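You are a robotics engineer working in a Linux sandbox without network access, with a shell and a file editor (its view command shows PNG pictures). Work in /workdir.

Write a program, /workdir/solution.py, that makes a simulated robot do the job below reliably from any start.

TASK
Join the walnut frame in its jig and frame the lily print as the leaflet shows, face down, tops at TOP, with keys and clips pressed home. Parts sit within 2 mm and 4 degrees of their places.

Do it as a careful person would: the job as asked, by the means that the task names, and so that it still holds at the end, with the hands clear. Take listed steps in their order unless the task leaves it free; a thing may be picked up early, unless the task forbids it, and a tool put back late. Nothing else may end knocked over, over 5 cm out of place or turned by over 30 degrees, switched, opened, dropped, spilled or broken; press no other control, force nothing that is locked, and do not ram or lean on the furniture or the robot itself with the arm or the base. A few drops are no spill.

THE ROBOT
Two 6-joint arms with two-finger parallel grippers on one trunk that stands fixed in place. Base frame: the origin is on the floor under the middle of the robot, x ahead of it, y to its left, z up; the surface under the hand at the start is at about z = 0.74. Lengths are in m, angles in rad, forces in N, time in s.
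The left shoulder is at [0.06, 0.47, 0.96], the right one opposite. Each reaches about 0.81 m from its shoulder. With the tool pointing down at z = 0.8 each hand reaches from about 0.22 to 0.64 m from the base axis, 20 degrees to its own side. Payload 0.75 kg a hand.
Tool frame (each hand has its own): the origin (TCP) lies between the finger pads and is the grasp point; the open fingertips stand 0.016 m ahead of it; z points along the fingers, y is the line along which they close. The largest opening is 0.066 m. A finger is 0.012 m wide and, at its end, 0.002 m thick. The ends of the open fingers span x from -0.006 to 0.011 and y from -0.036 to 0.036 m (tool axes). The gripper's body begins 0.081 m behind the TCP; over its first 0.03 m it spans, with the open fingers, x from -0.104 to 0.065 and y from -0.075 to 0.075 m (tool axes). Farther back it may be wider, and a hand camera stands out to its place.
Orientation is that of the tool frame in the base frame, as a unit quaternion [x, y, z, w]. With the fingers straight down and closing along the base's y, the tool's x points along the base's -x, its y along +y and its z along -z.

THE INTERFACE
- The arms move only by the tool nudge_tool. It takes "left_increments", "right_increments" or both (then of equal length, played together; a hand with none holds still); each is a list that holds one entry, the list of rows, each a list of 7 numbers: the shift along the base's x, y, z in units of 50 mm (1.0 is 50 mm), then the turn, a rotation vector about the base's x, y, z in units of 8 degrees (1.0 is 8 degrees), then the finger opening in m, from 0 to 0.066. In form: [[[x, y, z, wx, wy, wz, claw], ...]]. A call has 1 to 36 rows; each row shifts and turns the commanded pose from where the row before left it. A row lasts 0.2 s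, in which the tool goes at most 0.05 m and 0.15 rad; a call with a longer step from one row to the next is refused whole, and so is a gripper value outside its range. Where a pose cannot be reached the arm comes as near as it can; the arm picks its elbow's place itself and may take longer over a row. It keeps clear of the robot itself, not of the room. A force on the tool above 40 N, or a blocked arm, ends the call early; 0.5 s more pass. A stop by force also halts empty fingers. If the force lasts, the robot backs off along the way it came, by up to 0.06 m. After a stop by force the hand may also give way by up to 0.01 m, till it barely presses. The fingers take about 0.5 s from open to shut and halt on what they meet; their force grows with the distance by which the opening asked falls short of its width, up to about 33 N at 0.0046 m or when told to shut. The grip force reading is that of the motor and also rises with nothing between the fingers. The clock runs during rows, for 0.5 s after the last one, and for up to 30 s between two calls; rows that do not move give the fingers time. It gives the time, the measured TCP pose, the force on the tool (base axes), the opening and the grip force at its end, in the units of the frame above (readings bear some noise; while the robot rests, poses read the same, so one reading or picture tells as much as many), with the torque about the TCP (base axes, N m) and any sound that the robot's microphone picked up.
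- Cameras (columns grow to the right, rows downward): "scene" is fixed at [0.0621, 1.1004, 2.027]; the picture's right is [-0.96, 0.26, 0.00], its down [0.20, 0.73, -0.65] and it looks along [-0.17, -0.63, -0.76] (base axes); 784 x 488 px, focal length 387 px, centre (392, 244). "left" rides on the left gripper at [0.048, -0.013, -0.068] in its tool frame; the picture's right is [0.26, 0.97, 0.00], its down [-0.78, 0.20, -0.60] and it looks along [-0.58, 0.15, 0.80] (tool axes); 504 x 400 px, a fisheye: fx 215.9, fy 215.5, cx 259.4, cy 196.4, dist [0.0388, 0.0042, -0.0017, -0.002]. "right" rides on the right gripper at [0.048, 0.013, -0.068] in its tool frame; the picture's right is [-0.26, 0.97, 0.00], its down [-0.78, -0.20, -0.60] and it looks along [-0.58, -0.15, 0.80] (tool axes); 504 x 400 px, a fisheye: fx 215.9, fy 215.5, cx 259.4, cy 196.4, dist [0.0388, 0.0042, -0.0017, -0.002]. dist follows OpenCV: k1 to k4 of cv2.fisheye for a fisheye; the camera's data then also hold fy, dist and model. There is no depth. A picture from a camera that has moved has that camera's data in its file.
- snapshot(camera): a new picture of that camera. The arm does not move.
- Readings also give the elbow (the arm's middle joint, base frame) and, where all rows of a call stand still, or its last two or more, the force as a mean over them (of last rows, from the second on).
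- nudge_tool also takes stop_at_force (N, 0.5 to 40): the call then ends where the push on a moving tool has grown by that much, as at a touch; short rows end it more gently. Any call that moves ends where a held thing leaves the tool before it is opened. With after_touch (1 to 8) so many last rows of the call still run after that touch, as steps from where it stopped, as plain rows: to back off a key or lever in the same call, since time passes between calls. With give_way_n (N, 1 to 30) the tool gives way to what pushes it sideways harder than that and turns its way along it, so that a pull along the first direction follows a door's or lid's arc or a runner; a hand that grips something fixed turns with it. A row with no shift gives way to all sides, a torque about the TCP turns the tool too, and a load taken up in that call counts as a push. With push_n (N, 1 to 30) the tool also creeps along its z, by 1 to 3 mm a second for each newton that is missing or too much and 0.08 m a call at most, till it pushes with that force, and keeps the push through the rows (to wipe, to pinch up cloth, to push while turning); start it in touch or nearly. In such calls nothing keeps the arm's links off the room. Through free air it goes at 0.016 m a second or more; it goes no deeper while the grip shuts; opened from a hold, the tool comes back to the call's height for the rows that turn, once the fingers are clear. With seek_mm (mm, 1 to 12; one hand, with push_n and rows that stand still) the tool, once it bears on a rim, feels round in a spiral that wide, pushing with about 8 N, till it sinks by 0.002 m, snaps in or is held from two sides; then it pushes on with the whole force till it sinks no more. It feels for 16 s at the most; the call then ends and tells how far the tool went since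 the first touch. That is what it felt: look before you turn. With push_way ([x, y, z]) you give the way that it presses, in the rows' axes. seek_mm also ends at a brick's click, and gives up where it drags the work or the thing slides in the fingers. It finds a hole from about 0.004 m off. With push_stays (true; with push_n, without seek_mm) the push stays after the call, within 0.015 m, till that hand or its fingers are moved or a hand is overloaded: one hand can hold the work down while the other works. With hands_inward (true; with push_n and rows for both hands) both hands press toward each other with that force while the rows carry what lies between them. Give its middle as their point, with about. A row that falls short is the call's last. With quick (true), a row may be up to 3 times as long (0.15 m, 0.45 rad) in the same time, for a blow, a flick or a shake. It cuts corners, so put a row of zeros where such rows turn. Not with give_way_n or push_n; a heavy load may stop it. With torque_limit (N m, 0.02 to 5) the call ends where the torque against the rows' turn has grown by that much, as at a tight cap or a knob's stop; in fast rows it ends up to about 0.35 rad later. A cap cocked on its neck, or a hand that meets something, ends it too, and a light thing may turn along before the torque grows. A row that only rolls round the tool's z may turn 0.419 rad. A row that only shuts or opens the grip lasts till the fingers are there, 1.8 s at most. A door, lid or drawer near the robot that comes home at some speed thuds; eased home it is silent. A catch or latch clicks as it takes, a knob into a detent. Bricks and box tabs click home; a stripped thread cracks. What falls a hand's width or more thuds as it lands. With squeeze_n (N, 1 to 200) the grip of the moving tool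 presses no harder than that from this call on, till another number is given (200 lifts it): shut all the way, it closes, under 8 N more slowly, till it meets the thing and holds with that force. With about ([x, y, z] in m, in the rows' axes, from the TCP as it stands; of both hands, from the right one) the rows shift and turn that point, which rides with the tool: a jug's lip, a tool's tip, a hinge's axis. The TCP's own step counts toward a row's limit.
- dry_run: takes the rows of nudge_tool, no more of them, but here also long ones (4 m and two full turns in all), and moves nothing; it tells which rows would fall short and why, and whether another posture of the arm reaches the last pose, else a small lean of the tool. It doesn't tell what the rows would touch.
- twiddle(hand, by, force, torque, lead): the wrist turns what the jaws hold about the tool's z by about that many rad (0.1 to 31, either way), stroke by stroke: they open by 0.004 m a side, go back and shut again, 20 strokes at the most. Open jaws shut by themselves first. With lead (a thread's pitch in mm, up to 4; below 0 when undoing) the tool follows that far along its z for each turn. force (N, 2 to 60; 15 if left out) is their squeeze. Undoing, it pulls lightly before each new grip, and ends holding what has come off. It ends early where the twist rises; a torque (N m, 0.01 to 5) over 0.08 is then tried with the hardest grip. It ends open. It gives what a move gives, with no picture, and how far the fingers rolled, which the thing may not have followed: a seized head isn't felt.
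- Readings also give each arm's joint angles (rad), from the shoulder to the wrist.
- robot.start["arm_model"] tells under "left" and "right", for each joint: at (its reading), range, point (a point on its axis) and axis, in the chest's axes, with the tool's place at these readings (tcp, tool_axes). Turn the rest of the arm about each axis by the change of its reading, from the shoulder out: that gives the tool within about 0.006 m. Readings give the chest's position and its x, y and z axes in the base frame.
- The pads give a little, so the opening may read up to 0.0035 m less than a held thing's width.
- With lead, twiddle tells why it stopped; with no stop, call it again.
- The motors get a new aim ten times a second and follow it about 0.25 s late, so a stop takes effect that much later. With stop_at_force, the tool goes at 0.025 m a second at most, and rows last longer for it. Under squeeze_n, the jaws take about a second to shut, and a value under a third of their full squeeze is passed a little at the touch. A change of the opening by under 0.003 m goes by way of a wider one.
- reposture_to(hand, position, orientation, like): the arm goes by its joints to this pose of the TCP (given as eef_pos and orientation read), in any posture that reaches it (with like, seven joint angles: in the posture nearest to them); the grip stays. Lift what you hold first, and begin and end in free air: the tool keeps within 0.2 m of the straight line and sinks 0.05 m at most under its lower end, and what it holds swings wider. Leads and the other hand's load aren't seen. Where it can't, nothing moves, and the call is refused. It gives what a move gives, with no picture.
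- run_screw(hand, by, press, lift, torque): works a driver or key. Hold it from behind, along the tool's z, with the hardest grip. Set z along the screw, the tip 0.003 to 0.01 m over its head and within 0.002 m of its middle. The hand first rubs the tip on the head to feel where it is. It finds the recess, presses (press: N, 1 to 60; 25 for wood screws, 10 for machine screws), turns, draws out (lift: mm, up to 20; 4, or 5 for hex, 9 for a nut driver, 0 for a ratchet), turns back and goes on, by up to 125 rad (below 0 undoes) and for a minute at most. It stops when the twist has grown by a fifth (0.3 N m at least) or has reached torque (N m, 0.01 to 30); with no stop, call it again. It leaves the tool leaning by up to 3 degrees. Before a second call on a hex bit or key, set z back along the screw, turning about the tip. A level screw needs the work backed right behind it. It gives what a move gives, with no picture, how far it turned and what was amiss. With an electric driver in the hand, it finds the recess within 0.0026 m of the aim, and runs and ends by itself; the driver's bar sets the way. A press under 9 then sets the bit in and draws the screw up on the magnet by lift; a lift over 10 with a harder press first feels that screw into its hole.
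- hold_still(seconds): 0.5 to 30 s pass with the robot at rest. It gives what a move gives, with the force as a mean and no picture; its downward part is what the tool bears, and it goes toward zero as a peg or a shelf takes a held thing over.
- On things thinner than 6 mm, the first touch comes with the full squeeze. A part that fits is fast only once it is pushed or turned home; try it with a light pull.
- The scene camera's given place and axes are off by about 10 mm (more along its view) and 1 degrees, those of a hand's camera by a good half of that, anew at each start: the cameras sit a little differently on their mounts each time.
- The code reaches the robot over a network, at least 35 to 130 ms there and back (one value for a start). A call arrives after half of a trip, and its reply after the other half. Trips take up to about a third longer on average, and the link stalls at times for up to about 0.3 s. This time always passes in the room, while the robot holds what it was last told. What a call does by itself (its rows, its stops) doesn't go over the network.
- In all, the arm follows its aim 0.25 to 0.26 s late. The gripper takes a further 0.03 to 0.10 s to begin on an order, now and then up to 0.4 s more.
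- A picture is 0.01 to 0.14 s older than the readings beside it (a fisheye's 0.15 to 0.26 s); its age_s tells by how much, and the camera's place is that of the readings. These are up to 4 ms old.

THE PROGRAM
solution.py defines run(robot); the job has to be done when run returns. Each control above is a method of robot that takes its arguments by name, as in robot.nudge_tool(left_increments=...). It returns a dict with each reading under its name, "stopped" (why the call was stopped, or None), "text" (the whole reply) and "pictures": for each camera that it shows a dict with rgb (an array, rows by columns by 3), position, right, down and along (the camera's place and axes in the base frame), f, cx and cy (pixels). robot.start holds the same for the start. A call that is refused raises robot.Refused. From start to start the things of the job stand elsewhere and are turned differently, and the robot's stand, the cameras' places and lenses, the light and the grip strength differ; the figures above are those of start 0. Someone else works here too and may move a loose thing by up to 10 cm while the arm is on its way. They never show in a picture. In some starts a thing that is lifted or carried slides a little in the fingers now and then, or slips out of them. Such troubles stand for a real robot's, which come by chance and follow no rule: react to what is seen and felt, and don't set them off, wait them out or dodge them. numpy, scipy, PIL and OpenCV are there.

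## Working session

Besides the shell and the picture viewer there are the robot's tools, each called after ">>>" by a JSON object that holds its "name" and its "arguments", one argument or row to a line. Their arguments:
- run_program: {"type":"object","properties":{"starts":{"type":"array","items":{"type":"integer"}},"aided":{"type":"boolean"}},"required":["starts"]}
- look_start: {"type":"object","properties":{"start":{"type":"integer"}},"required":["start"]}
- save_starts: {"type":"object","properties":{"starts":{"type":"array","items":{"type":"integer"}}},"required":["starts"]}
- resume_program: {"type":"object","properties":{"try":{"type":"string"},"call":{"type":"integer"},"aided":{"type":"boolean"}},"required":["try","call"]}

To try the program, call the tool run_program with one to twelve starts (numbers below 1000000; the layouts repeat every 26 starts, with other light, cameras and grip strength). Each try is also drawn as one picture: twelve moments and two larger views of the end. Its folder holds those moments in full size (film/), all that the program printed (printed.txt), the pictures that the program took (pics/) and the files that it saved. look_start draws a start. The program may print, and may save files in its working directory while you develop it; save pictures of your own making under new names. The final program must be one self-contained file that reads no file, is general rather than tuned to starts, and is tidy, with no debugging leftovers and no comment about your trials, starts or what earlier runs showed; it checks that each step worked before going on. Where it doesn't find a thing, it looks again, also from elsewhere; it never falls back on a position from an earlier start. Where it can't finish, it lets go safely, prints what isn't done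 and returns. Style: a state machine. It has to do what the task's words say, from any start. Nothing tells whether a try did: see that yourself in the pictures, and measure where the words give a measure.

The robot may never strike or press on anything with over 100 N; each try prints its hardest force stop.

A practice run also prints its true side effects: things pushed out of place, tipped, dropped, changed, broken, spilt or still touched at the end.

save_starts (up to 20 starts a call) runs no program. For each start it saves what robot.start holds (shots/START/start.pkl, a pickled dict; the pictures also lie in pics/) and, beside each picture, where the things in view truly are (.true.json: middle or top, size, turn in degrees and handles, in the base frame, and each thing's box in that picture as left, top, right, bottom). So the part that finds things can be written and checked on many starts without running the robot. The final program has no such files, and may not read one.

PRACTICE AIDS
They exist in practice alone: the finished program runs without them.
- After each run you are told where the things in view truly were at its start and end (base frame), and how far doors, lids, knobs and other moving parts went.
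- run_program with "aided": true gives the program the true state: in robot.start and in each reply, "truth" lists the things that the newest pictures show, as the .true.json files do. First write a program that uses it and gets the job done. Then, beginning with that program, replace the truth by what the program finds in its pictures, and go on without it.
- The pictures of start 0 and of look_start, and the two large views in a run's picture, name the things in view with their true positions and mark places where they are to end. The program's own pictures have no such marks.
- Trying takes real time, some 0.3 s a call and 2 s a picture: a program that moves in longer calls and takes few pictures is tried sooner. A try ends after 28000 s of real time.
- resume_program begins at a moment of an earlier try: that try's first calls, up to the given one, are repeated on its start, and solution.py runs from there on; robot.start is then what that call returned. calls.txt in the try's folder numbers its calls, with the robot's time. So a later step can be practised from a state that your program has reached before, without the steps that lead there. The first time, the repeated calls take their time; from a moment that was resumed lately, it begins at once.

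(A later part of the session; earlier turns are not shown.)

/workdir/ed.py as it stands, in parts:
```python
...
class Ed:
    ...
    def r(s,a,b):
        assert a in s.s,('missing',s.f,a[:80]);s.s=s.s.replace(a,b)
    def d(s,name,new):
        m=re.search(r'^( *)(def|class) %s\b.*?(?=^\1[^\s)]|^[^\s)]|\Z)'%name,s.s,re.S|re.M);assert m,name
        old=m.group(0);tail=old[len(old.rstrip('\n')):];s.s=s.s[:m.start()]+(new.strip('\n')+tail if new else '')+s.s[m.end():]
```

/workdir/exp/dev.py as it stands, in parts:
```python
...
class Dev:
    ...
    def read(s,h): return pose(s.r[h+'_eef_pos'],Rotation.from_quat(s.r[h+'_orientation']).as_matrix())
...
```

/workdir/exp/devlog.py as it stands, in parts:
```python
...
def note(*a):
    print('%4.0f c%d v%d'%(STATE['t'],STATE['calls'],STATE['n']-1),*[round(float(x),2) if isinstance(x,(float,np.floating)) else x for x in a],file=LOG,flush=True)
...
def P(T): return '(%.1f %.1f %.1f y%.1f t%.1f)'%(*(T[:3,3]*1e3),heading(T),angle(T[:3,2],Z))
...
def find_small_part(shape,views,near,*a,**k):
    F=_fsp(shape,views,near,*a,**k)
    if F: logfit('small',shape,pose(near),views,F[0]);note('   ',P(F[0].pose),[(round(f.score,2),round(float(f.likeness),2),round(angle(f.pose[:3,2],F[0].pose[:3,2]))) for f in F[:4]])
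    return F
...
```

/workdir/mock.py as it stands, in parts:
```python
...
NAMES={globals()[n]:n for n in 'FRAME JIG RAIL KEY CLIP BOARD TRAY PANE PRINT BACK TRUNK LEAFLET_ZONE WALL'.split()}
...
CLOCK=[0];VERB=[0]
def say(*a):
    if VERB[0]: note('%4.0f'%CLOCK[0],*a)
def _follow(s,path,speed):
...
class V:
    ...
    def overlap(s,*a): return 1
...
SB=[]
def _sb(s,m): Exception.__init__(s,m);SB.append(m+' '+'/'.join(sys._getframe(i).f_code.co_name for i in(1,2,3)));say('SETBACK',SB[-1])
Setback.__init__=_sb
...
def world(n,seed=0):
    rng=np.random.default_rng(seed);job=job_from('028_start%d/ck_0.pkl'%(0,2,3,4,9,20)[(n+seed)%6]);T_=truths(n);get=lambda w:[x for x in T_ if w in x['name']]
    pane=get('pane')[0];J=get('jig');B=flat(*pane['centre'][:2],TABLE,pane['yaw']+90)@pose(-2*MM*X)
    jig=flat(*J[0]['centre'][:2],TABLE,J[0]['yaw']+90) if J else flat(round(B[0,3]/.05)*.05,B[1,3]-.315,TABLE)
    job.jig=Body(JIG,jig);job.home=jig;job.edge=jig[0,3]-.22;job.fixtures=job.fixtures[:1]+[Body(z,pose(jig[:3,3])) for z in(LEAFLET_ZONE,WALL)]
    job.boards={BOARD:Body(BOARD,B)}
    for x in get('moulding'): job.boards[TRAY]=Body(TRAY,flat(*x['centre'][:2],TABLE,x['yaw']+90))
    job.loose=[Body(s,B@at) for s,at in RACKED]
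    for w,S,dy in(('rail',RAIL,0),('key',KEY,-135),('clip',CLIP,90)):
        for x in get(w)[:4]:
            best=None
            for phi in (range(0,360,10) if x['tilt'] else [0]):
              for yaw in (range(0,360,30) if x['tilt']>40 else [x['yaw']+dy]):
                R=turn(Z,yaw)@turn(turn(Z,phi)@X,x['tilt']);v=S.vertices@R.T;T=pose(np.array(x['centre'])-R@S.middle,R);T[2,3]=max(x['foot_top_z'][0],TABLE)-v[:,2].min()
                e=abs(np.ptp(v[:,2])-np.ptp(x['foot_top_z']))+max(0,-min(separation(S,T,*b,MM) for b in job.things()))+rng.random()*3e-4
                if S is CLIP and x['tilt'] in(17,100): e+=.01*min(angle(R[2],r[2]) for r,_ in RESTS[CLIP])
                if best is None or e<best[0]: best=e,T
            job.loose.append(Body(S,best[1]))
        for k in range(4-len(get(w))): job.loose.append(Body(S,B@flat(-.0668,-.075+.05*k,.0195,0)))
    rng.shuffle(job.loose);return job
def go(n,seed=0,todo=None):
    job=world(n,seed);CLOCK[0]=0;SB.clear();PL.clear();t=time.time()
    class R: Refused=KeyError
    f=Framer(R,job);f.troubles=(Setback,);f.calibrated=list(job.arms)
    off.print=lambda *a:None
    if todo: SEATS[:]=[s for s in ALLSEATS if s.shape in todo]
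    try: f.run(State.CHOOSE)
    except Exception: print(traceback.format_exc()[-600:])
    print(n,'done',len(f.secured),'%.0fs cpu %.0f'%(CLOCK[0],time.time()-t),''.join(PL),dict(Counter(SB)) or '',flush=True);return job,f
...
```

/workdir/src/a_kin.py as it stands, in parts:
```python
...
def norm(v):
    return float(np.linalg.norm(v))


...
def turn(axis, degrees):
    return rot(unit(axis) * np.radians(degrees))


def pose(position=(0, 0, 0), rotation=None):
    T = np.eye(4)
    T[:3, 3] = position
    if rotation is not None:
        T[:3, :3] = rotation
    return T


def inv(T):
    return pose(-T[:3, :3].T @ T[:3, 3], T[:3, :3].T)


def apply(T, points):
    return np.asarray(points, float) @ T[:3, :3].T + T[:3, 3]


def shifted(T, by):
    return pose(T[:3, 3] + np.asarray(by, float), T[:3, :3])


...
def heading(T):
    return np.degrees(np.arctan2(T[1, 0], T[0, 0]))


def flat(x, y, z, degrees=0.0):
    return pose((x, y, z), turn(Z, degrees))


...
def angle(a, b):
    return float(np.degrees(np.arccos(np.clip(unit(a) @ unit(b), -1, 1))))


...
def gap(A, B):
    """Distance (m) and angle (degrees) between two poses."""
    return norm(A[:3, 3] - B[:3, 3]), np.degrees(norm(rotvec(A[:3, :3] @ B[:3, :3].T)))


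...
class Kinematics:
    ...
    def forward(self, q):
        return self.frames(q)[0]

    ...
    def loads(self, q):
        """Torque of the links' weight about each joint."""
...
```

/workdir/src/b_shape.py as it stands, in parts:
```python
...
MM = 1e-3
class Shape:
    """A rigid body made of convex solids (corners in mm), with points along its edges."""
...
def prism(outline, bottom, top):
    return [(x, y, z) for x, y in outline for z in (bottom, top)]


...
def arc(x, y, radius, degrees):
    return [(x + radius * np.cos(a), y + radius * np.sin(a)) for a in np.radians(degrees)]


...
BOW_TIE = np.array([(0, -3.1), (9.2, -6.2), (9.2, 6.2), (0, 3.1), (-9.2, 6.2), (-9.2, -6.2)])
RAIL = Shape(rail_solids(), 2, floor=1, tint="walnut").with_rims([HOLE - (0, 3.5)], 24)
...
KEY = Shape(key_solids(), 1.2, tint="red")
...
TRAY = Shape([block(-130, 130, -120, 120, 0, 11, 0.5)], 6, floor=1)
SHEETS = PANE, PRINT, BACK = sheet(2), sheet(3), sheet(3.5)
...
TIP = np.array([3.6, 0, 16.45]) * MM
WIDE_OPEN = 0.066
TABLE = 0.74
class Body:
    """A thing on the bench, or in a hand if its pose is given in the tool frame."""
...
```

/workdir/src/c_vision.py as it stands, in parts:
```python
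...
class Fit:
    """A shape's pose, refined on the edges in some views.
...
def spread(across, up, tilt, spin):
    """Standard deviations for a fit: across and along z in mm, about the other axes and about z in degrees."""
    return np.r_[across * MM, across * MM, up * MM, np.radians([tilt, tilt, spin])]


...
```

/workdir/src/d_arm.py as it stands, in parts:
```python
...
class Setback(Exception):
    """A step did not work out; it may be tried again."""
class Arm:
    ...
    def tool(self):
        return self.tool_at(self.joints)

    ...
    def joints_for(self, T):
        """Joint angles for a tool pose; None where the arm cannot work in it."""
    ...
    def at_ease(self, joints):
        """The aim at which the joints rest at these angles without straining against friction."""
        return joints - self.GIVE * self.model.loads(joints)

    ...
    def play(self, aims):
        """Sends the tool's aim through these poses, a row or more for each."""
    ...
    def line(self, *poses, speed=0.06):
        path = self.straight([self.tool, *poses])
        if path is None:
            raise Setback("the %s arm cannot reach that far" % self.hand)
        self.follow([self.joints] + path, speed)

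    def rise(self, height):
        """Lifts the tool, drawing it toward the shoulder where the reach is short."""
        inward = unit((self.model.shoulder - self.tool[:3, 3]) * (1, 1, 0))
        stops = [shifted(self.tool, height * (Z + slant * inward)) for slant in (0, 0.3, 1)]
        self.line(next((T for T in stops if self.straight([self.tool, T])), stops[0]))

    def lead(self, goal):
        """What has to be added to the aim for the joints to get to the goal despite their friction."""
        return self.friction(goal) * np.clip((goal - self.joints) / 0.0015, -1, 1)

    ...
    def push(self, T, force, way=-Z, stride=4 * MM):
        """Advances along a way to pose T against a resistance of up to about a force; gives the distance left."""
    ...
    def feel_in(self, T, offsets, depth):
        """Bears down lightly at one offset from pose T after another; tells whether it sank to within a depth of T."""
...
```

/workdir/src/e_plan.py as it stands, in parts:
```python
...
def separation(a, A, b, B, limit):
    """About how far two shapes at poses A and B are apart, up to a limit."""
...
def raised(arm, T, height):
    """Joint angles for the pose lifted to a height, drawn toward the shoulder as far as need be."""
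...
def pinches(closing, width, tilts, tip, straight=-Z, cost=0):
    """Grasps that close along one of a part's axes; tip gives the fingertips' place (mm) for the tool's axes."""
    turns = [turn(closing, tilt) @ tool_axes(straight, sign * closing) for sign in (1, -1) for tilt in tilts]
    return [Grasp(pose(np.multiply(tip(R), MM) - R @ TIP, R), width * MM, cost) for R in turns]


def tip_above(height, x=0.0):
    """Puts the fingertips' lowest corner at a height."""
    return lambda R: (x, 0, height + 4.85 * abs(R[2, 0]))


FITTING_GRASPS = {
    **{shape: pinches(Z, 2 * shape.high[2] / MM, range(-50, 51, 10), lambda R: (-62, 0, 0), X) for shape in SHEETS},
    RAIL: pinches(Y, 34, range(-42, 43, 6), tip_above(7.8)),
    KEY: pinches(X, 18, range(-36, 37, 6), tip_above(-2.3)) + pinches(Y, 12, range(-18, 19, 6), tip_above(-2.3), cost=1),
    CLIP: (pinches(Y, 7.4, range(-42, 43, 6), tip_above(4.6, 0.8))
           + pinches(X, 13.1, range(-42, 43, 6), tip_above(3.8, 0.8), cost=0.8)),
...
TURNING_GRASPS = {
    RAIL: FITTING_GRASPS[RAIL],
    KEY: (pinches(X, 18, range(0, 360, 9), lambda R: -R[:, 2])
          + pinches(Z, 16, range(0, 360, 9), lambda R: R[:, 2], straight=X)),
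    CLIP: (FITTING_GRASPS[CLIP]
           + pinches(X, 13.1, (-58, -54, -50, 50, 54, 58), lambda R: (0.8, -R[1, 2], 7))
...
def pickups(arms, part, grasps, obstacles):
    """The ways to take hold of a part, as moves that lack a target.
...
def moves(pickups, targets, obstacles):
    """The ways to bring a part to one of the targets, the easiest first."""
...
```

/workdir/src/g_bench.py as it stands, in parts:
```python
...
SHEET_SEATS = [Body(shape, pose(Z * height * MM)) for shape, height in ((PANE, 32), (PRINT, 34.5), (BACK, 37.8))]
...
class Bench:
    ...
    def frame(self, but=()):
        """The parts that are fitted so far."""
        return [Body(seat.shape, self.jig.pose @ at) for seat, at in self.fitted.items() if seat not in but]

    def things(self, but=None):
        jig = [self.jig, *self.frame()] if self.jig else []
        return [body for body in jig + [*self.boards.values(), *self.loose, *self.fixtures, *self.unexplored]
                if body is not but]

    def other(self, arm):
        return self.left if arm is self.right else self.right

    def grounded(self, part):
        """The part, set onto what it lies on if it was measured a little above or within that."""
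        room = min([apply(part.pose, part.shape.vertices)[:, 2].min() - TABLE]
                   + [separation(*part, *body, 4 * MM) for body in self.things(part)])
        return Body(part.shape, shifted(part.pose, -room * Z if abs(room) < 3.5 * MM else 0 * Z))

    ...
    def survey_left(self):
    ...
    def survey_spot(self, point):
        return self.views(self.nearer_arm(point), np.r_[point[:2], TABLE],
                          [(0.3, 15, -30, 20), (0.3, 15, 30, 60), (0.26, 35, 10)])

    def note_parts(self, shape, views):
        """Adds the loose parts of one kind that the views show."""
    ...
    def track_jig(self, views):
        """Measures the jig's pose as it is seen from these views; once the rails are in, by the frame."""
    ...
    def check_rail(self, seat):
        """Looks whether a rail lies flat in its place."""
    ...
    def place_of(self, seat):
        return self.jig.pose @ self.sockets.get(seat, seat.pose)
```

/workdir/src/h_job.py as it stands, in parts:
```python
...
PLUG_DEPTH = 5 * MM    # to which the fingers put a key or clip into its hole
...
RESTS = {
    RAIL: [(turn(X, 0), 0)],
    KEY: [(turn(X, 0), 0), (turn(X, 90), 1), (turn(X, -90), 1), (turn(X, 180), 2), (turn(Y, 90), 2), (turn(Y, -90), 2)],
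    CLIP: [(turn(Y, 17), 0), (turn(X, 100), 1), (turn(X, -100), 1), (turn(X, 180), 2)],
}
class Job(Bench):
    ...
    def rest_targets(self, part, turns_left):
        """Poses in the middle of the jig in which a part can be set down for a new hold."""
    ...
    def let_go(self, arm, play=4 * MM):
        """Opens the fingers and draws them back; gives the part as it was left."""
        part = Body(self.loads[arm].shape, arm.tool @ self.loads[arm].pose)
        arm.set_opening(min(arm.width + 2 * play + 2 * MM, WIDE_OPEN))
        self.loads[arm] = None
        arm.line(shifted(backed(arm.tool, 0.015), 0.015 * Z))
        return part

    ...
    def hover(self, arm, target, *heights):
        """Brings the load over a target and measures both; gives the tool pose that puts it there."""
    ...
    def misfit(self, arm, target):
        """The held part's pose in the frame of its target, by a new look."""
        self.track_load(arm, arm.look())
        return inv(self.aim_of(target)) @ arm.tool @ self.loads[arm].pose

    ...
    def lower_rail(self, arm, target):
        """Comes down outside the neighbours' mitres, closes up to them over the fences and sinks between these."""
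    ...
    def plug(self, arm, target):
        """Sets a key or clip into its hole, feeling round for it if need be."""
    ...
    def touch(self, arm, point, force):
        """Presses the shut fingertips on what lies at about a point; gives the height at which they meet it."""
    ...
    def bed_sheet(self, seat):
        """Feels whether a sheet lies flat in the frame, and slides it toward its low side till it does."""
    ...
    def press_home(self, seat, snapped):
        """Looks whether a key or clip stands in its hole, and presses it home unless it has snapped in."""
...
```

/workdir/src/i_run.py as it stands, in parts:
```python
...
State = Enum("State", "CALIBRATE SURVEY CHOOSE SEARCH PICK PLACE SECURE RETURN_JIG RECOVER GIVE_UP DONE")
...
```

```bash
cd /workdir && cat > /tmp/e.py <<'EOF'
from ed import *
with Ed('d_arm.py') as e:
    e.d('feel_in','''    def feel_in(self, T, offsets, depth):
        """Dabs lightly at one offset from pose T after another; tells whether the tool sank to within a depth of T."""
        trim = np.zeros(3)

        def step(offset, up, drive):
            height = (self.tool - T)[2, 3]
            aim = shifted(T, (*offset, height + up))
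            trim[2] = -drive
            self.jog(aim, trim)
            trim[:] = np.clip(trim + 0.3 * (aim - self.tool)[:3, 3], -2 * MM, 2 * MM)
            return height - (self.tool - T)[2, 3]

        for number, offset in enumerate(offsets):
            if number:
                step(offset, 2 * MM, 0)
            stalls = 0
            while stalls < 3:
                stalls += step(offset, -3 * MM, (1.5 + stalls) * MM) < 0.7 * MM
                if (self.tool - T)[2, 3] < depth:
                    return True
        return False
''')
    e.d('settle','''    def jog(self, T, trim):
        """Takes a small step to pose T; the trim is added to the aim."""
        goal = self.joints_for(T)
        if goal is not None:
            ease = self.at_ease(goal)
            self.play([shifted(self.model.forward(q), trim) for q in (ease + 0.85 * self.lead(goal), ease)])

    def settle(self, T, across=0.7 * MM, up=1.5 * MM, point=TIP):
        """Works a point of the tool onto its place at pose T, in small corrections."""
        trim = np.zeros(3)
        for attempt in range(7):
            error = apply(T, point) - apply(self.tool, point)
            if max(norm(error[:2]) / across, abs(error[2]) / up) < 1 + 0.1 * attempt:
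                break
            trim = np.clip(trim + 0.4 * error, -3 * MM, 3 * MM)
            self.jog(T, trim)
''')
with Ed('e_plan.py') as e:
    e.r("""        ends = [raised(arm, shifted(T, -T[:3, 2] * chance.uniform(0, 0.1) - X * chance.uniform(0, 0.05)), height)
                for T in (start, goal)]
        middle = np.mean(ends, axis=0) + chance.normal((0, -0.3, 0.3, 0, 0, 0), (0.2, 0.15, 0.15, 0.2, 0.15, 0))
""","""        ends = [raised(arm, shifted(T, -T[:3, 2] * chance.uniform(0, 0.1) - T[:3, 3] * chance.uniform(0, (0.1, 0.2, 0))), height)
                for T in (start, goal)]
        middle = np.mean(ends, axis=0) + chance.normal((0, -0.3, 0.3, 0, 0, 0), (0.2, 0.15, 0.15, 0.2, 0.15, 0))
""")
    e.r("""    KEY: pinches(X, 18, range(-36, 37, 6), tip_above(-2.3)) + pinches(Y, 12, range(-18, 19, 6), tip_above(-2.3), cost=1),
""","""    KEY: pinches(X, 18, range(-36, 37, 6), tip_above(-0.5)) + pinches(X, 18, range(-18, 19, 6), tip_above(3.7), cost=1),
""")
    e.r("""    KEY: (pinches(X, 18, range(0, 360, 9), lambda R: -R[:, 2])
""","""    KEY: (pinches(X, 18, range(0, 360, 9), lambda R: -R[:, 2])
          + pinches(Y, 12, range(-18, 19, 6), tip_above(-5), cost=2)
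""")
with Ed('b_shape.py') as e:
    e.r("""CLIP = Shape(""","""KEY_STUBS = [Shape([prism(BOW_TIE[BOW_TIE[:, 0] * side >= 0], 8, 8 + proud) for side in (1, -1)], 4, tint="red")
             for proud in (0.5, 3, 6, 9, 12)]
CLIP = Shape(""")
with Ed('g_bench.py') as e:
    e.r("""Target = namedtuple("Target", "pose seat local cost")    # local: the pose in the frame of the seat, or of the jig""",
        """Target = namedtuple("Target", "pose seat local cost")    # local: the pose in the frame of the seat, if there is one""")
    e.r("""        self.boards, self.loose, self.fitted, self.sockets, self.decoys = {}, [], {}, {}, []
""","""        self.boards, self.loose, self.fitted, self.sockets = {}, [], {}, {}
        self.lost, self.decoys = [], []    # where parts went missing, and where sightings came to nothing
""")
    e.r("""        found = [body for body in found if all(norm(body.middle - other.middle) > 0.012 for other in seated)]
""","""        known = seated + [body for body in self.loose if body.shape is shape]
        found = [body for body in found if all(norm(body.middle - other.middle) > 0.015 for other in known)]
""")
    e.r("found[:4 - len(seated)]","found[:4 - len(known)]")
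    e.r("""            self.decoys.append(part.middle)
""","""            self.decoys.append(part.middle)
            self.lost.append(part.middle)
""")
    e.r('''    def track_load(''','''    def check_key(self, arm, seat):
        """Tells whether a key stands or lies in its socket."""
        view = self.views(arm, self.place_of(seat)[:3, 3], [(0.13, 25)])[0]
        self.track_jig([view])
        return max(view.overlap(stub, self.place_of(seat) @ pose((x, y, 0))) for stub in KEY_STUBS
                   for x, y in [(0, 0)] + arc(0, 0, 1.5 * MM, range(0, 360, 60))) > 0.7

    def check_clip(self, arm, seat):
        """Tells whether a clip stands in its hole with its tongue straight inward."""
        clip = Body(CLIP, self.place_of(seat))
        views = self.views(arm, clip.middle, CLOSE_UPS, clip)
        self.track_jig(views)
        fits = find_small_part(CLIP, views, clip.middle)
        off = inv(self.place_of(seat)) @ fits[0].pose if fits else pose(X)
        return norm(off[:2, 3]) < 3 * MM and off[2, 3] < 4.5 * MM and angle(off[:3, 2], Z) < 12 and abs(heading(off)) < 3.3

    def track_load(''')
    e.r("self.views(arm, part.middle, [(0.115, 35, -25), (0.115, 35, 55), (0.115, 18, 15)], part)","self.views(arm, part.middle, CLOSE_UPS, part)")
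    e.r("""        part.pose = fit.pose
        return views
""","""        part.pose = fit.pose
""")
    e.r("""Target = namedtuple(""","""CLOSE_UPS = [(0.115, 35, -25), (0.115, 35, 55), (0.115, 18, 15)]    # distance, lean and swing

Target = namedtuple(""")
    e.d('check_rail','''    def check_rail(self, arm, seat):
        """Tells whether a rail lies flat in its place."""
        views = self.views(arm, self.place_of(seat)[:3, 3], [(0.2, 25)])
        self.track_jig(views)
        place = self.place_of(seat)
        fit = Fit(RAIL, place, views, spread(3, 1e-3, 1e-3, 1), (4, 3, 2, 1.5, 1.5), [self.jig, *self.frame([seat])], RAIL.tint)
        return fit.score > 0.42 and gap(fit.pose, place)[0] < 4 * MM
''')
with Ed('h_job.py') as e:
    e.r("PLUG_DEPTH = 5 * MM ","PLUG_DEPTH = 7 * MM ")
    e.r("CLIP: [flat(0, 0, 7 * MM - PLUG_DEPTH)]","CLIP: [pose()]")
    e.d('rest_targets','''    def rest_targets(self, part, turns_left):
        """Poses on the jig, and for a rail also on its board, in which a part can be set down for a new hold."""
        floor = self.jig.pose @ pose(Z * (40 if SHEET_SEATS[-1] in self.fitted else 23.3) * MM)
        others = [body for body in self.frame(SHEET_SEATS) + self.loose if body is not part]
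        spots = [(floor, 0, 0)]
        if part.shape is not RAIL:
            spots += [(floor, x, y) for x, y in arc(0, 0, 0.035, (90, 180, 270))]
        elif TRAY in self.boards:
            spots += product([self.boards[TRAY].pose @ pose(Z * TRAY.high[2])], (0, -0.05), (0.08, 0.04, 0, -0.04, -0.08))
        for (R, turns), (floor, x, y), degrees in product(RESTS[part.shape], spots, range(0, 360, 15)):
            if turns == turns_left:
                T = pose(rotation=turn(Z, degrees) @ R) @ pose(-part.shape.middle)
                T = floor @ shifted(T, (x, y, -apply(T, part.shape.vertices)[:, 2].min()))
                if all(separation(part.shape, T, *body, 0.015) >= 0.015 for body in others):
                    yield Target(T, None, None, 5 * np.hypot(x, y))
''')
    e.r("return (self.place_of(target.seat) if target.seat else self.jig.pose) @ target.local","return self.place_of(target.seat) @ target.local if target.seat else target.pose")
    e.r("""            grasps = [grasp for grasp in (TURNING_GRASPS if turns else FITTING_GRASPS)[shape]
""","""            grasps = [grasp for grasp in FITTING_GRASPS[shape] + TURNING_GRASPS[shape]
""")
    e.r("""            self.track_load(arm, views[-1])
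            self.track_jig(views)
""","""            self.track_load(arm, views[-1])
            if target.seat:
                self.track_jig(views)
""")
    e.d('lower_rail','''    def lower_rail(self, arm, target):
        """Comes down outside the neighbours' mitres, closes up to them over the fences and sinks between these."""
        along = 0
        for _ in range(4):
            T = self.hover(arm, target, 0.08, 0.035)
            for out, up in ((5, 19), (0.5, 18), (0.3, 0)):
                stop = shifted(T, self.place_of(target.seat)[:3, :3] @ (along, -out, up) * MM)
                arm.line(stop, speed=0.03)
                if arm.tool[2, 3] < stop[2, 3] + 5 * MM:
                    arm.settle(stop, (0.7 + 0.3 * out) * MM)
            ends = apply(self.misfit(arm, target), [(-0.1, 0, 0), (0.1, 0, 0)])[:, 2]
            if ends.max() < 6 * MM:
                return
            along += np.clip((ends[0] - ends[1]) / (3 * MM), -1.7, 1.7)
            arm.rise(0.04)
        raise Setback("a rail does not sink into the jig")
''')
    e.d('plug','''    def plug(self, arm, target):
        """Sets a key or clip into its hole, feeling round for it if need be."""
        load = self.loads[arm]
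        for radius, first in ((1.1 * MM, 0), (1.3 * MM, 60), (2.2 * MM, 30)):
            T = self.hover(arm, target, 0.027)
            above = shifted(T, (PLUG_DEPTH + 2 * MM) * Z)
            arm.line(shifted(above, 5 * MM * Z), above, speed=0.03)
            arm.settle(above, 0.7 * MM, point=apply(load.pose, Z * load.shape.low[2]))
            if arm.feel_in(T, [(0, 0)] + arc(0, 0, radius, range(first, 360, 120 if radius < 2 * MM else 60)), 3 * MM):
                arm.push(*((shifted(arm.tool, -0.01 * Z), 12) if load.shape is CLIP else (shifted(arm.tool, -2 * MM * Z), 4)))
                return self.let_go(arm)
            arm.rise(0.01)
        raise Setback("a part does not find its hole")
''')
    e.d('press_home','''    def press_home(self, arm, seat):
        """Presses on a key or clip in its hole; tells whether it has snapped in or lies as low as it should."""
        snaps = arm.snaps
        proud = self.touch(arm, apply(self.place_of(seat), Z * seat.shape.high[2]), 16)
        arm.rise(0.03)
        return -4 * MM < proud < (3 if arm.snaps > snaps else 1) * MM

    def secure(self, arm, seat, snapped):
        """Makes sure of a part that has just been put in; one that is not right counts as loose again."""
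        if seat.shape in SHEETS:
            return self.bed_sheet(seat)
        arm.opening = WIDE_OPEN
        check = {RAIL: self.check_rail, KEY: self.check_key, CLIP: self.check_clip}[seat.shape]
        if not (check(arm, seat) and (seat.shape is RAIL or snapped or self.press_home(arm, seat))):
            self.loose.insert(0, Body(seat.shape, self.jig.pose @ self.fitted.pop(seat)))
            raise Setback("a part is not home")
''')
with Ed('i_run.py') as e:
    e.r("self.part = self.target = self.lost_at = self.reason = None","self.part = self.target = self.reason = None\n        self.placer = job.right")
    e.r("return State.PICK if self.part else State.SEARCH","return State.PICK if self.part and not self.job.lost else State.SEARCH")
    e.r("""        if shape in SHEETS:
            job.survey_left()
        elif self.lost_at is not None:
            spot, self.lost_at = self.lost_at, None
            job.note_parts(shape, job.survey_spot(spot))
""","""        spot = job.lost.pop() if job.lost else None
        if shape in SHEETS:
            job.survey_left()
        elif spot is not None:
            job.note_parts(shape, job.survey_spot(spot))
""")
    e.r("self.snapped = arm.snaps > snaps","self.placer, self.snapped = arm, arm.snaps > snaps")
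    e.d('secure','''    def secure(self):
        seat = next(seat for seat in self.job.fitted if seat not in self.secured)
        self.job.secure(self.placer, seat, self.snapped)
        self.secured.append(seat)
        self.attempts = self.searches = 0
        return State.CHOOSE
''')
    e.r("""                job.loads[arm], self.lost_at = None, arm.tool[:3, 3]
""","""                job.loads[arm] = None
                job.lost.append(arm.tool[:3, 3])
""")
with Ed('e_plan.py') as e:
    e.r("    RAIL: FITTING_GRASPS[RAIL],\n","    RAIL: [],\n")
    e.r("""    CLIP: (FITTING_GRASPS[CLIP]
           + pinches(X, 13.1, (-58""","""    CLIP: (pinches(X, 13.1, (-58""")
EOF
PYTHONPATH=. python3 /tmp/e.py; python3 - <<'EOF'
s=open('/workdir/mock.py').read()
s=s.replace("    job.loose=[Body(s,B@at)","""    if TRAY not in job.boards:
        Rl=[x for x in get('rail') if x['tilt']==0 and x['centre'][2]>.76];c=np.mean([x['centre'] for x in Rl],0);job.boards[TRAY]=Body(TRAY,flat(c[0],min(c[1],jig[1,3]-.3),TABLE,(Rl[0]['yaw']+90)%180-90))
    job.loose=[Body(s,B@at)""").replace("for i in(1,2,3)","for i in(2,3,4)").replace("note('%4.0f'%CLOCK[0],*a)","print('%4.0f'%CLOCK[0],*[round(float(x),2) if isinstance(x,float) else x for x in a])")
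open('/workdir/mock.py','w').write(s)
EOF
export OMP_NUM_THREADS=1 OPENBLAS_NUM_THREADS=1; (timeout 560 python3 mock.py $(seq 0 2 25) > /tmp/m0 2>&1 & timeout 560 python3 mock.py $(seq 1 2 25) > /tmp/m1 2>&1; wait); cat /tmp/m0 /tmp/m1 | sort -n | cut -c1-330
```

```text
                                          ~~~~~~~~~~~~~~~~~~~~~~~~~^^^^^^^^
                                          ~~~~~~~~~~~~~~~~~~~~~~~~~^^^^^^^^
                                          ~~~~~~~~~~~~~~~~~~~~~~~~~^^^^^^^^
                                          ~~~~~~~~~~~~~~~~~~~~~~~~~^^^^^^^^
                                          ~~~~~~~~~~~~~~~~~~~~~~~~~^^^^^^^^
                                          ~~~~~~~~~~~~~~~~~~~~~~~~~^^^^^^^^
                                          ~~~~~~~~~~~~~~~~~~~~~~~~~^^^^^^^^
                                          ~~~~~~~~~~~~~~~~~~~~~~~~~^^^^^^^^
                                          ~~~~~~~~~~~~~~~~~~~~~~~~~^^^^^^^^
                                          ~~~~~~~~~~~~~~~~~~~~~~~~~^^^^^^^^
                                          ~~~~~~~~~~~~~~~~~~~~~~~~~^^^^^^^^
                                          ~~~~~~~~~~~~~~~~~~~~~~~~~^^^^^^^^
                                          ~~~~~~~~~~~~~~~~~~~~~~~~~^^^^^^^^
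            ~~~~~^^^^^^^^^^^
            ~~~~~^^^^^^^^^^^
            ~~~~~^^^^^^^^^^^
            ~~~~~^^^^^^^^^^^
            ~~~~~^^^^^^^^^^^
            ~~~~~^^^^^^^^^^^
            ~~~~~^^^^^^^^^^^
            ~~~~~^^^^^^^^^^^
            ~~~~~^^^^^^^^^^^
            ~~~~~^^^^^^^^^^^
            ~~~~~^^^^^^^^^^^
            ~~~~~^^^^^^^^^^^
            ~~~~~^^^^^^^^^^^
    fits = find_small_part(CLIP, views, clip.middle)
    fits = find_small_part(CLIP, views, clip.middle)
    fits = find_small_part(CLIP, views, clip.middle)
    fits = find_small_part(CLIP, views, clip.middle)
    fits = find_small_part(CLIP, views, clip.middle)
    fits = find_small_part(CLIP, views, clip.middle)
    fits = find_small_part(CLIP, views, clip.middle)
    fits = find_small_part(CLIP, views, clip.middle)
    fits = find_small_part(CLIP, views, clip.middle)
    fits = find_small_part(CLIP, views, clip.middle)
    fits = find_small_part(CLIP, views, clip.middle)
    fits = find_small_part(CLIP, views, clip.middle)
    fits = find_small_part(CLIP, views, clip.middle)
    if not (check(arm, seat) and (seat.shape is RAIL or snapped or self.press_home(arm, seat))):
    if not (check(arm, seat) and (seat.shape is RAIL or snapped or self.press_home(arm, seat))):
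    if not (check(arm, seat) and (seat.shape is RAIL or snapped or self.press_home(arm, seat))):
    if not (check(arm, seat) and (seat.shape is RAIL or snapped or self.press_home(arm, seat))):
    if not (check(arm, seat) and (seat.shape is RAIL or snapped or self.press_home(arm, seat))):
    if not (check(arm, seat) and (seat.shape is RAIL or snapped or self.press_home(arm, seat))):
    if not (check(arm, seat) and (seat.shape is RAIL or snapped or self.press_home(arm, seat))):
    if not (check(arm, seat) and (seat.shape is RAIL or snapped or self.press_home(arm, seat))):
    if not (check(arm, seat) and (seat.shape is RAIL or snapped or self.press_home(arm, seat))):
    if not (check(arm, seat) and (seat.shape is RAIL or snapped or self.press_home(arm, seat))):
    if not (check(arm, seat) and (seat.shape is RAIL or snapped or self.press_home(arm, seat))):
    if not (check(arm, seat) and (seat.shape is RAIL or snapped or self.press_home(arm, seat))):
    if not (check(arm, seat) and (seat.shape is RAIL or snapped or self.press_home(arm, seat))):
    off.find_small_part=lambda *a:[Fit_(0,sys._getframe(1).f_locals['part'].pose)]
    off.find_small_part=lambda *a:[Fit_(0,sys._getframe(1).f_locals['part'].pose)]
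    off.find_small_part=lambda *a:[Fit_(0,sys._getframe(1).f_locals['part'].pose)]
    off.find_small_part=lambda *a:[Fit_(0,sys._getframe(1).f_locals['part'].pose)]
    off.find_small_part=lambda *a:[Fit_(0,sys._getframe(1).f_locals['part'].pose)]
    off.find_small_part=lambda *a:[Fit_(0,sys._getframe(1).f_locals['part'].pose)]
    off.find_small_part=lambda *a:[Fit_(0,sys._getframe(1).f_locals['part'].pose)]
    off.find_small_part=lambda *a:[Fit_(0,sys._getframe(1).f_locals['part'].pose)]
    off.find_small_part=lambda *a:[Fit_(0,sys._getframe(1).f_locals['part'].pose)]
    off.find_small_part=lambda *a:[Fit_(0,sys._getframe(1).f_locals['part'].pose)]
    off.find_small_part=lambda *a:[Fit_(0,sys._getframe(1).f_locals['part'].pose)]
    off.find_small_part=lambda *a:[Fit_(0,sys._getframe(1).f_locals['part'].pose)]
    off.find_small_part=lambda *a:[Fit_(0,sys._getframe(1).f_locals['part'].pose)]
    ~~~~~~~~~~~~~~~^^^^^^^^^^^^^^^^^^^^^^^^^^^^^^^^^
    ~~~~~~~~~~~~~~~^^^^^^^^^^^^^^^^^^^^^^^^^^^^^^^^^
    ~~~~~~~~~~~~~~~^^^^^^^^^^^^^^^^^^^^^^^^^^^^^^^^^
    ~~~~~~~~~~~~~~~^^^^^^^^^^^^^^^^^^^^^^^^^^^^^^^^^
    ~~~~~~~~~~~~~~~^^^^^^^^^^^^^^^^^^^^^^^^^^^^^^^^^
    ~~~~~~~~~~~~~~~^^^^^^^^^^^^^^^^^^^^^^^^^^^^^^^^^
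    ~~~~~~~~~~~~~~~^^^^^^^^^^^^^^^^^^^^^^^^^^^^^^^^^
    ~~~~~~~~~~~~~~~^^^^^^^^^^^^^^^^^^^^^^^^^^^^^^^^^
    ~~~~~~~~~~~~~~~^^^^^^^^^^^^^^^^^^^^^^^^^^^^^^^^^
    ~~~~~~~~~~~~~~~^^^^^^^^^^^^^^^^^^^^^^^^^^^^^^^^^
    ~~~~~~~~~~~~~~~^^^^^^^^^^^^^^^^^^^^^^^^^^^^^^^^^
    ~~~~~~~~~~~~~~~^^^^^^^^^^^^^^^^^^^^^^^^^^^^^^^^^
    ~~~~~~~~~~~~~~~^^^^^^^^^^^^^^^^^^^^^^^^^^^^^^^^^
  File "/workdir/mock.py", line 41, in <lambda>
  File "/workdir/mock.py", line 41, in <lambda>
  File "/workdir/mock.py", line 41, in <lambda>
  File "/workdir/mock.py", line 41, in <lambda>
  File "/workdir/mock.py", line 41, in <lambda>
  File "/workdir/mock.py", line 41, in <lambda>
  File "/workdir/mock.py", line 41, in <lambda>
  File "/workdir/mock.py", line 41, in <lambda>
  File "/workdir/mock.py", line 41, in <lambda>
  File "/workdir/mock.py", line 41, in <lambda>
  File "/workdir/mock.py", line 41, in <lambda>
  File "/workdir/mock.py", line 41, in <lambda>
  File "/workdir/mock.py", line 41, in <lambda>
  File "/workdir/src/g_bench.py", line 280, in check_clip
  File "/workdir/src/g_bench.py", line 280, in check_clip
  File "/workdir/src/g_bench.py", line 280, in check_clip
  File "/workdir/src/g_bench.py", line 280, in check_clip
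  File "/workdir/src/g_bench.py", line 280, in check_clip
  File "/workdir/src/g_bench.py", line 280, in check_clip
  File "/workdir/src/g_bench.py", line 280, in check_clip
  File "/workdir/src/g_bench.py", line 280, in check_clip
  File "/workdir/src/g_bench.py", line 280, in check_clip
  File "/workdir/src/g_bench.py", line 280, in check_clip
  File "/workdir/src/g_bench.py", line 280, in check_clip
  File "/workdir/src/g_bench.py", line 280, in check_clip
  File "/workdir/src/g_bench.py", line 280, in check_clip
  File "/workdir/src/h_job.py", line 303, in secure
  File "/workdir/src/h_job.py", line 303, in secure
  File "/workdir/src/h_job.py", line 303, in secure
  File "/workdir/src/h_job.py", line 303, in secure
  File "/workdir/src/h_job.py", line 303, in secure
  File "/workdir/src/h_job.py", line 303, in secure
  File "/workdir/src/h_job.py", line 303, in secure
  File "/workdir/src/h_job.py", line 303, in secure
  File "/workdir/src/h_job.py", line 303, in secure
  File "/workdir/src/h_job.py", line 303, in secure
  File "/workdir/src/h_job.py", line 303, in secure
  File "/workdir/src/h_job.py", line 303, in secure
  File "/workdir/src/h_job.py", line 303, in secure
0 done 11 777s cpu 23 r0r2r3r0k0k.k1k.k1k.k3p2p2b3c1 
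KeyError: "local variable ''part'' is not defined"
KeyError: "local variable ''part'' is not defined"
KeyError: "local variable ''part'' is not defined"
KeyError: "local variable ''part'' is not defined"
KeyError: "local variable ''part'' is not defined"
KeyError: "local variable ''part'' is not defined"
KeyError: "local variable ''part'' is not defined"
KeyError: "local variable ''part'' is not defined"
KeyError: "local variable ''part'' is not defined"
KeyError: "local variable ''part'' is not defined"
KeyError: "local variable ''part'' is not defined"
KeyError: "local variable ''part'' is not defined"
KeyError: "local variable ''part'' is not defined"
1 done 11 804s cpu 25 r1r.r2r2r0k1k.k1k.k1k.k3p2p3b10c1 
2 done 10 788s cpu 20 r1r3r3r1k.k.k.k0k0k.k2k.k.k.k4p2p3 {'there is no way to take hold of a sheet plan/_p/fetch BACK(681.4 251.6 830.5 y-2.0 t90.0)': 8}
3 done 11 760s cpu 22 r0r3r2r0k0k.k1k.k1k.k2p2p2b2c1 
4 done 11 888s cpu 32 r1r.r1r1r5r0k4k3k.k1k.k3p1p1b2c.c.c.c1c1 
5 done 10 767s cpu 21 r1r.r2r2r3r1k1k.k1k.k2k.k4p2p3b11 {'the left arm cannot reach that far line/stand_sheet/lay_sheet': 8}
6 done 7 641s cpu 52 r.r2r.r1r1r5r0k0k.k.k1k.k4 {'there is no way to take hold of a part plan/_p/fetch KEY(446.0 278.0 759.0 y-1.0 t0.0)': 8}
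7 done 11 769s cpu 20 r2r2r2r0k0k.k1k.k1k.k3p2p3b10c1 
8 done 11 833s cpu 20 r2r.r3r3r3r0k.k.k1k0k.k2k.k4p2p3b10c1 
9 done 3 228s cpu 7 r0r.r2r2 {'there is no way to take hold of a part plan/_p/fetch RAIL(514.4 -242.3 746.6 y175.0 t23.0)': 8}
10 done 11 847s cpu 22 r0r3r3r1k1k.k.k.k1k.k1k.k3p2p2b3c1 
11 done 7 589s cpu 25 r0r2r3r0k3k.k.k1k.k.k.k1k.k. {'the left arm finds no way go/hover/set_down': 12}
12 done 11 754s cpu 16 r0r1r1r0k1k.k0k.k0k4k4p2p2b4c2 
13 done 11 765s cpu 22 r0r2r2r0k0k.k1k.k1k.k2p2p2b3c1 {'there is no way to take hold of a part plan/_p/fetch CLIP(463.5 208.0 755.0 y-0.0 t100.0)': 1}
14 done 11 828s cpu 19 r1r4r3r0k.k.k.k0k1k.k2k.k4p2p3b10c1 
15 done 11 759s cpu 21 r0r2r2r0k0k.k1k.k1k.k2p2p2b3c1 
16 done 10 794s cpu 19 r1r4r3r4r0k0k.k1k.k2k.k4p2p3b11 {'the right arm cannot reach that far line/lower_rail/seat_rail': 2, 'the left arm cannot reach that far line/stand_sheet/lay_sheet': 8}
17 done 10 763s cpu 22 r1r.r2r2r3r0k0k.k1k.k2k.k4p2p3b11 {'the left arm cannot reach that far line/stand_sheet/lay_sheet': 8}
18 done 11 784s cpu 16 r0r3r3r0k1k.k1k.k.k.k1k4k4p2p2b4c1 
20 done 11 747s cpu 18 r0r2r3r2k0k.k1k.k1k.k3p2p2b2c1 
22 done 6 494s cpu 36 r2r.r1r1r6r1k0k.k2 {'there is no way to take hold of a part plan/_p/fetch KEY(370.0 348.0 748.0 y117.0 t0.0)': 4, 'there is no way to take hold of a part plan/_p/fetch KEY(357.0 223.0 748.0 y51.0 t0.0)': 4}
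24 done 7 619s cpu 44 r2r.r1r1r.r4r0k0k.k1k.k4 {'there is no way to take hold of a part plan/_p/fetch KEY(420.0 324.0 759.0 y-180.0 t0.0)': 8}
```

```bash
cd /workdir && sed -i "s/sys._getframe(1).f_locals\['part'\].pose/(lambda l:l.get('part') or l.get('clip'))(dict(sys._getframe(1).f_locals)).pose/; s/print(traceback.format_exc()\[-600:\])/print(n,' '.join(traceback.format_exc()[-300:].split()))/" mock.py && cat > t47.py <<'EOF'
from mock import *
off.PATIENCE=2
for n,todo in((6,(RAIL,KEY)),(22,(RAIL,KEY)),(9,(RAIL,))):
    job,f=go(n,0,todo)
    for p in [b for b in job.loose if b.shape is todo[-1]]:
        ob=job.things(p);g=job.grounded(p);G=FITTING_GRASPS[p.shape]+TURNING_GRASPS[p.shape]
        H=list(pickups(job.arms,g,G,ob));R=list(job.rest_targets(p,0));M=list(islice(moves(H,R,ob),400))
        print(' ',P(g.pose),len(H),len(R),len(M),sorted((round(h.cost,1),round(h.grasp.width*1e3),round(angle((g.pose@h.grasp.tool)[:3,2],-Z))) for h in H)[:4],'free',len(list(pickups(job.arms,g,G,[]))),[NAMES.get(o.shape) for o in ob if not H and not list(pickups(job.arms,g,G,[o]))])
EOF
python3 t47.py 2>&1 | cut -c1-220; python3 mock.py 11 v | grep -v "RAIL" | cut -c1-150 | sed -n '1,14p'
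```

```text
6 done 5 405s cpu 11 r.r2r.r1r1r5r0k0k.k. 
  (442.0 -51.0 771.3 y-90.0 t0.0) 62 96 400 [(np.float64(0.5), 18, 9), (np.float64(0.5), 18, 12), (np.float64(0.6), 18, 6), (np.float64(0.6), 18, 9)] free 66 []
  (425.0 421.0 748.0 y-172.0 t0.0) 60 72 400 [(np.float64(0.6), 18, 0), (np.float64(0.6), 18, 0), (np.float64(0.6), 18, 6), (np.float64(0.6), 18, 9)] free 75 []
  (446.0 278.0 759.4 y-1.0 t0.0) 24 72 400 [(np.float64(1.5), 18, 0), (np.float64(1.5), 18, 0), (np.float64(1.6), 18, 6), (np.float64(1.6), 18, 6)] free 78 []
22 done 6 428s cpu 19 r2r.r1r1r6r1k0k.k2 {'there is no way to take hold of a part plan/_p/fetch KEY(370.0 348.0 748.0 y117.0 t0.0)': 1, 'there is no way to take hold of a part plan/_p/fetch KEY(357.0 223.0 748.0 y51.0 t0
  (370.0 348.0 748.0 y117.0 t0.0) 73 96 400 [(np.float64(0.5), 18, 9), (np.float64(0.5), 18, 9), (np.float64(0.5), 18, 12), (np.float64(0.5), 18, 12)] free 77 []
  (357.0 223.0 748.0 y51.0 t0.0) 35 96 400 [(np.float64(0.3), 18, 6), (np.float64(0.3), 18, 9), (np.float64(0.4), 18, 0), (np.float64(0.4), 18, 0)] free 36 []
9 done 3 202s cpu 6 r0r.r2r2 {'there is no way to take hold of a part plan/_p/fetch RAIL(514.4 -242.3 746.6 y175.0 t23.0)': 2}
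  (514.4 -242.3 746.6 y175.0 t23.0) 0 240 0 [] free 8 ['TRAY']
 210 PLAN KEY (335.0 266.0 748.0 y-166.0 t0.0) left cost 2.74 w 18/24 lean 6>6 seat 4 0.3s
 262 PLAN KEY (395.0 397.0 748.0 y110.0 t180.0) left cost 5.72 w 18/34 lean 36>54 seat (420.0 -31.0 769.3 y0.0 t90.0) 1.2s
 276 SETBACK the left arm finds no way go/hover/set_down
 276 SETBACK the left arm finds no way go/hover/set_down
 276 SETBACK the left arm finds no way go/hover/set_down
 276 SETBACK the left arm finds no way go/hover/set_down
 293 PLAN KEY (307.0 206.0 748.0 y-132.0 t0.0) left cost 3.47 w 18/34 lean 18>18 seat (420.0 -31.0 771.3 y15.0 t0.0) 4.4s
 331 PLAN KEY (420.0 -31.0 771.3 y15.0 t0.0) right cost 0.75 w 18/34 lean 6>6 seat 7 0.3s
 385 PLAN KEY (321.0 153.0 750.8 y150.0 t90.0) left cost 4.95 w 16/32 lean 24>36 seat (420.0 -31.0 769.3 y165.0 t90.0) 1.0s
 421 PLAN KEY (420.0 -31.0 769.3 y165.0 t90.0) left cost 5.29 w 18/34 lean 45>45 seat (420.0 -66.0 771.3 y0.0 t0.0) 1.3s
 435 PLAN KEY (420.0 -31.0 769.3 y165.0 t90.0) left cost 5.29 w 18/34 lean 45>45 seat (420.0 -66.0 771.3 y0.0 t0.0) 1.2s
 476 PLAN KEY (420.0 -66.0 771.3 y0.0 t0.0) right cost 0.8 w 18/34 lean 6>6 seat 6 0.2s
 535 PLAN KEY (395.0 397.0 756.0 y110.0 t180.0) left cost 5.67 w 18/34 lean 36>54 seat (420.0 -31.0 769.3 y0.0 t90.0) 1.2s
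 548 SETBACK the left arm finds no way go/hover/set_down
```

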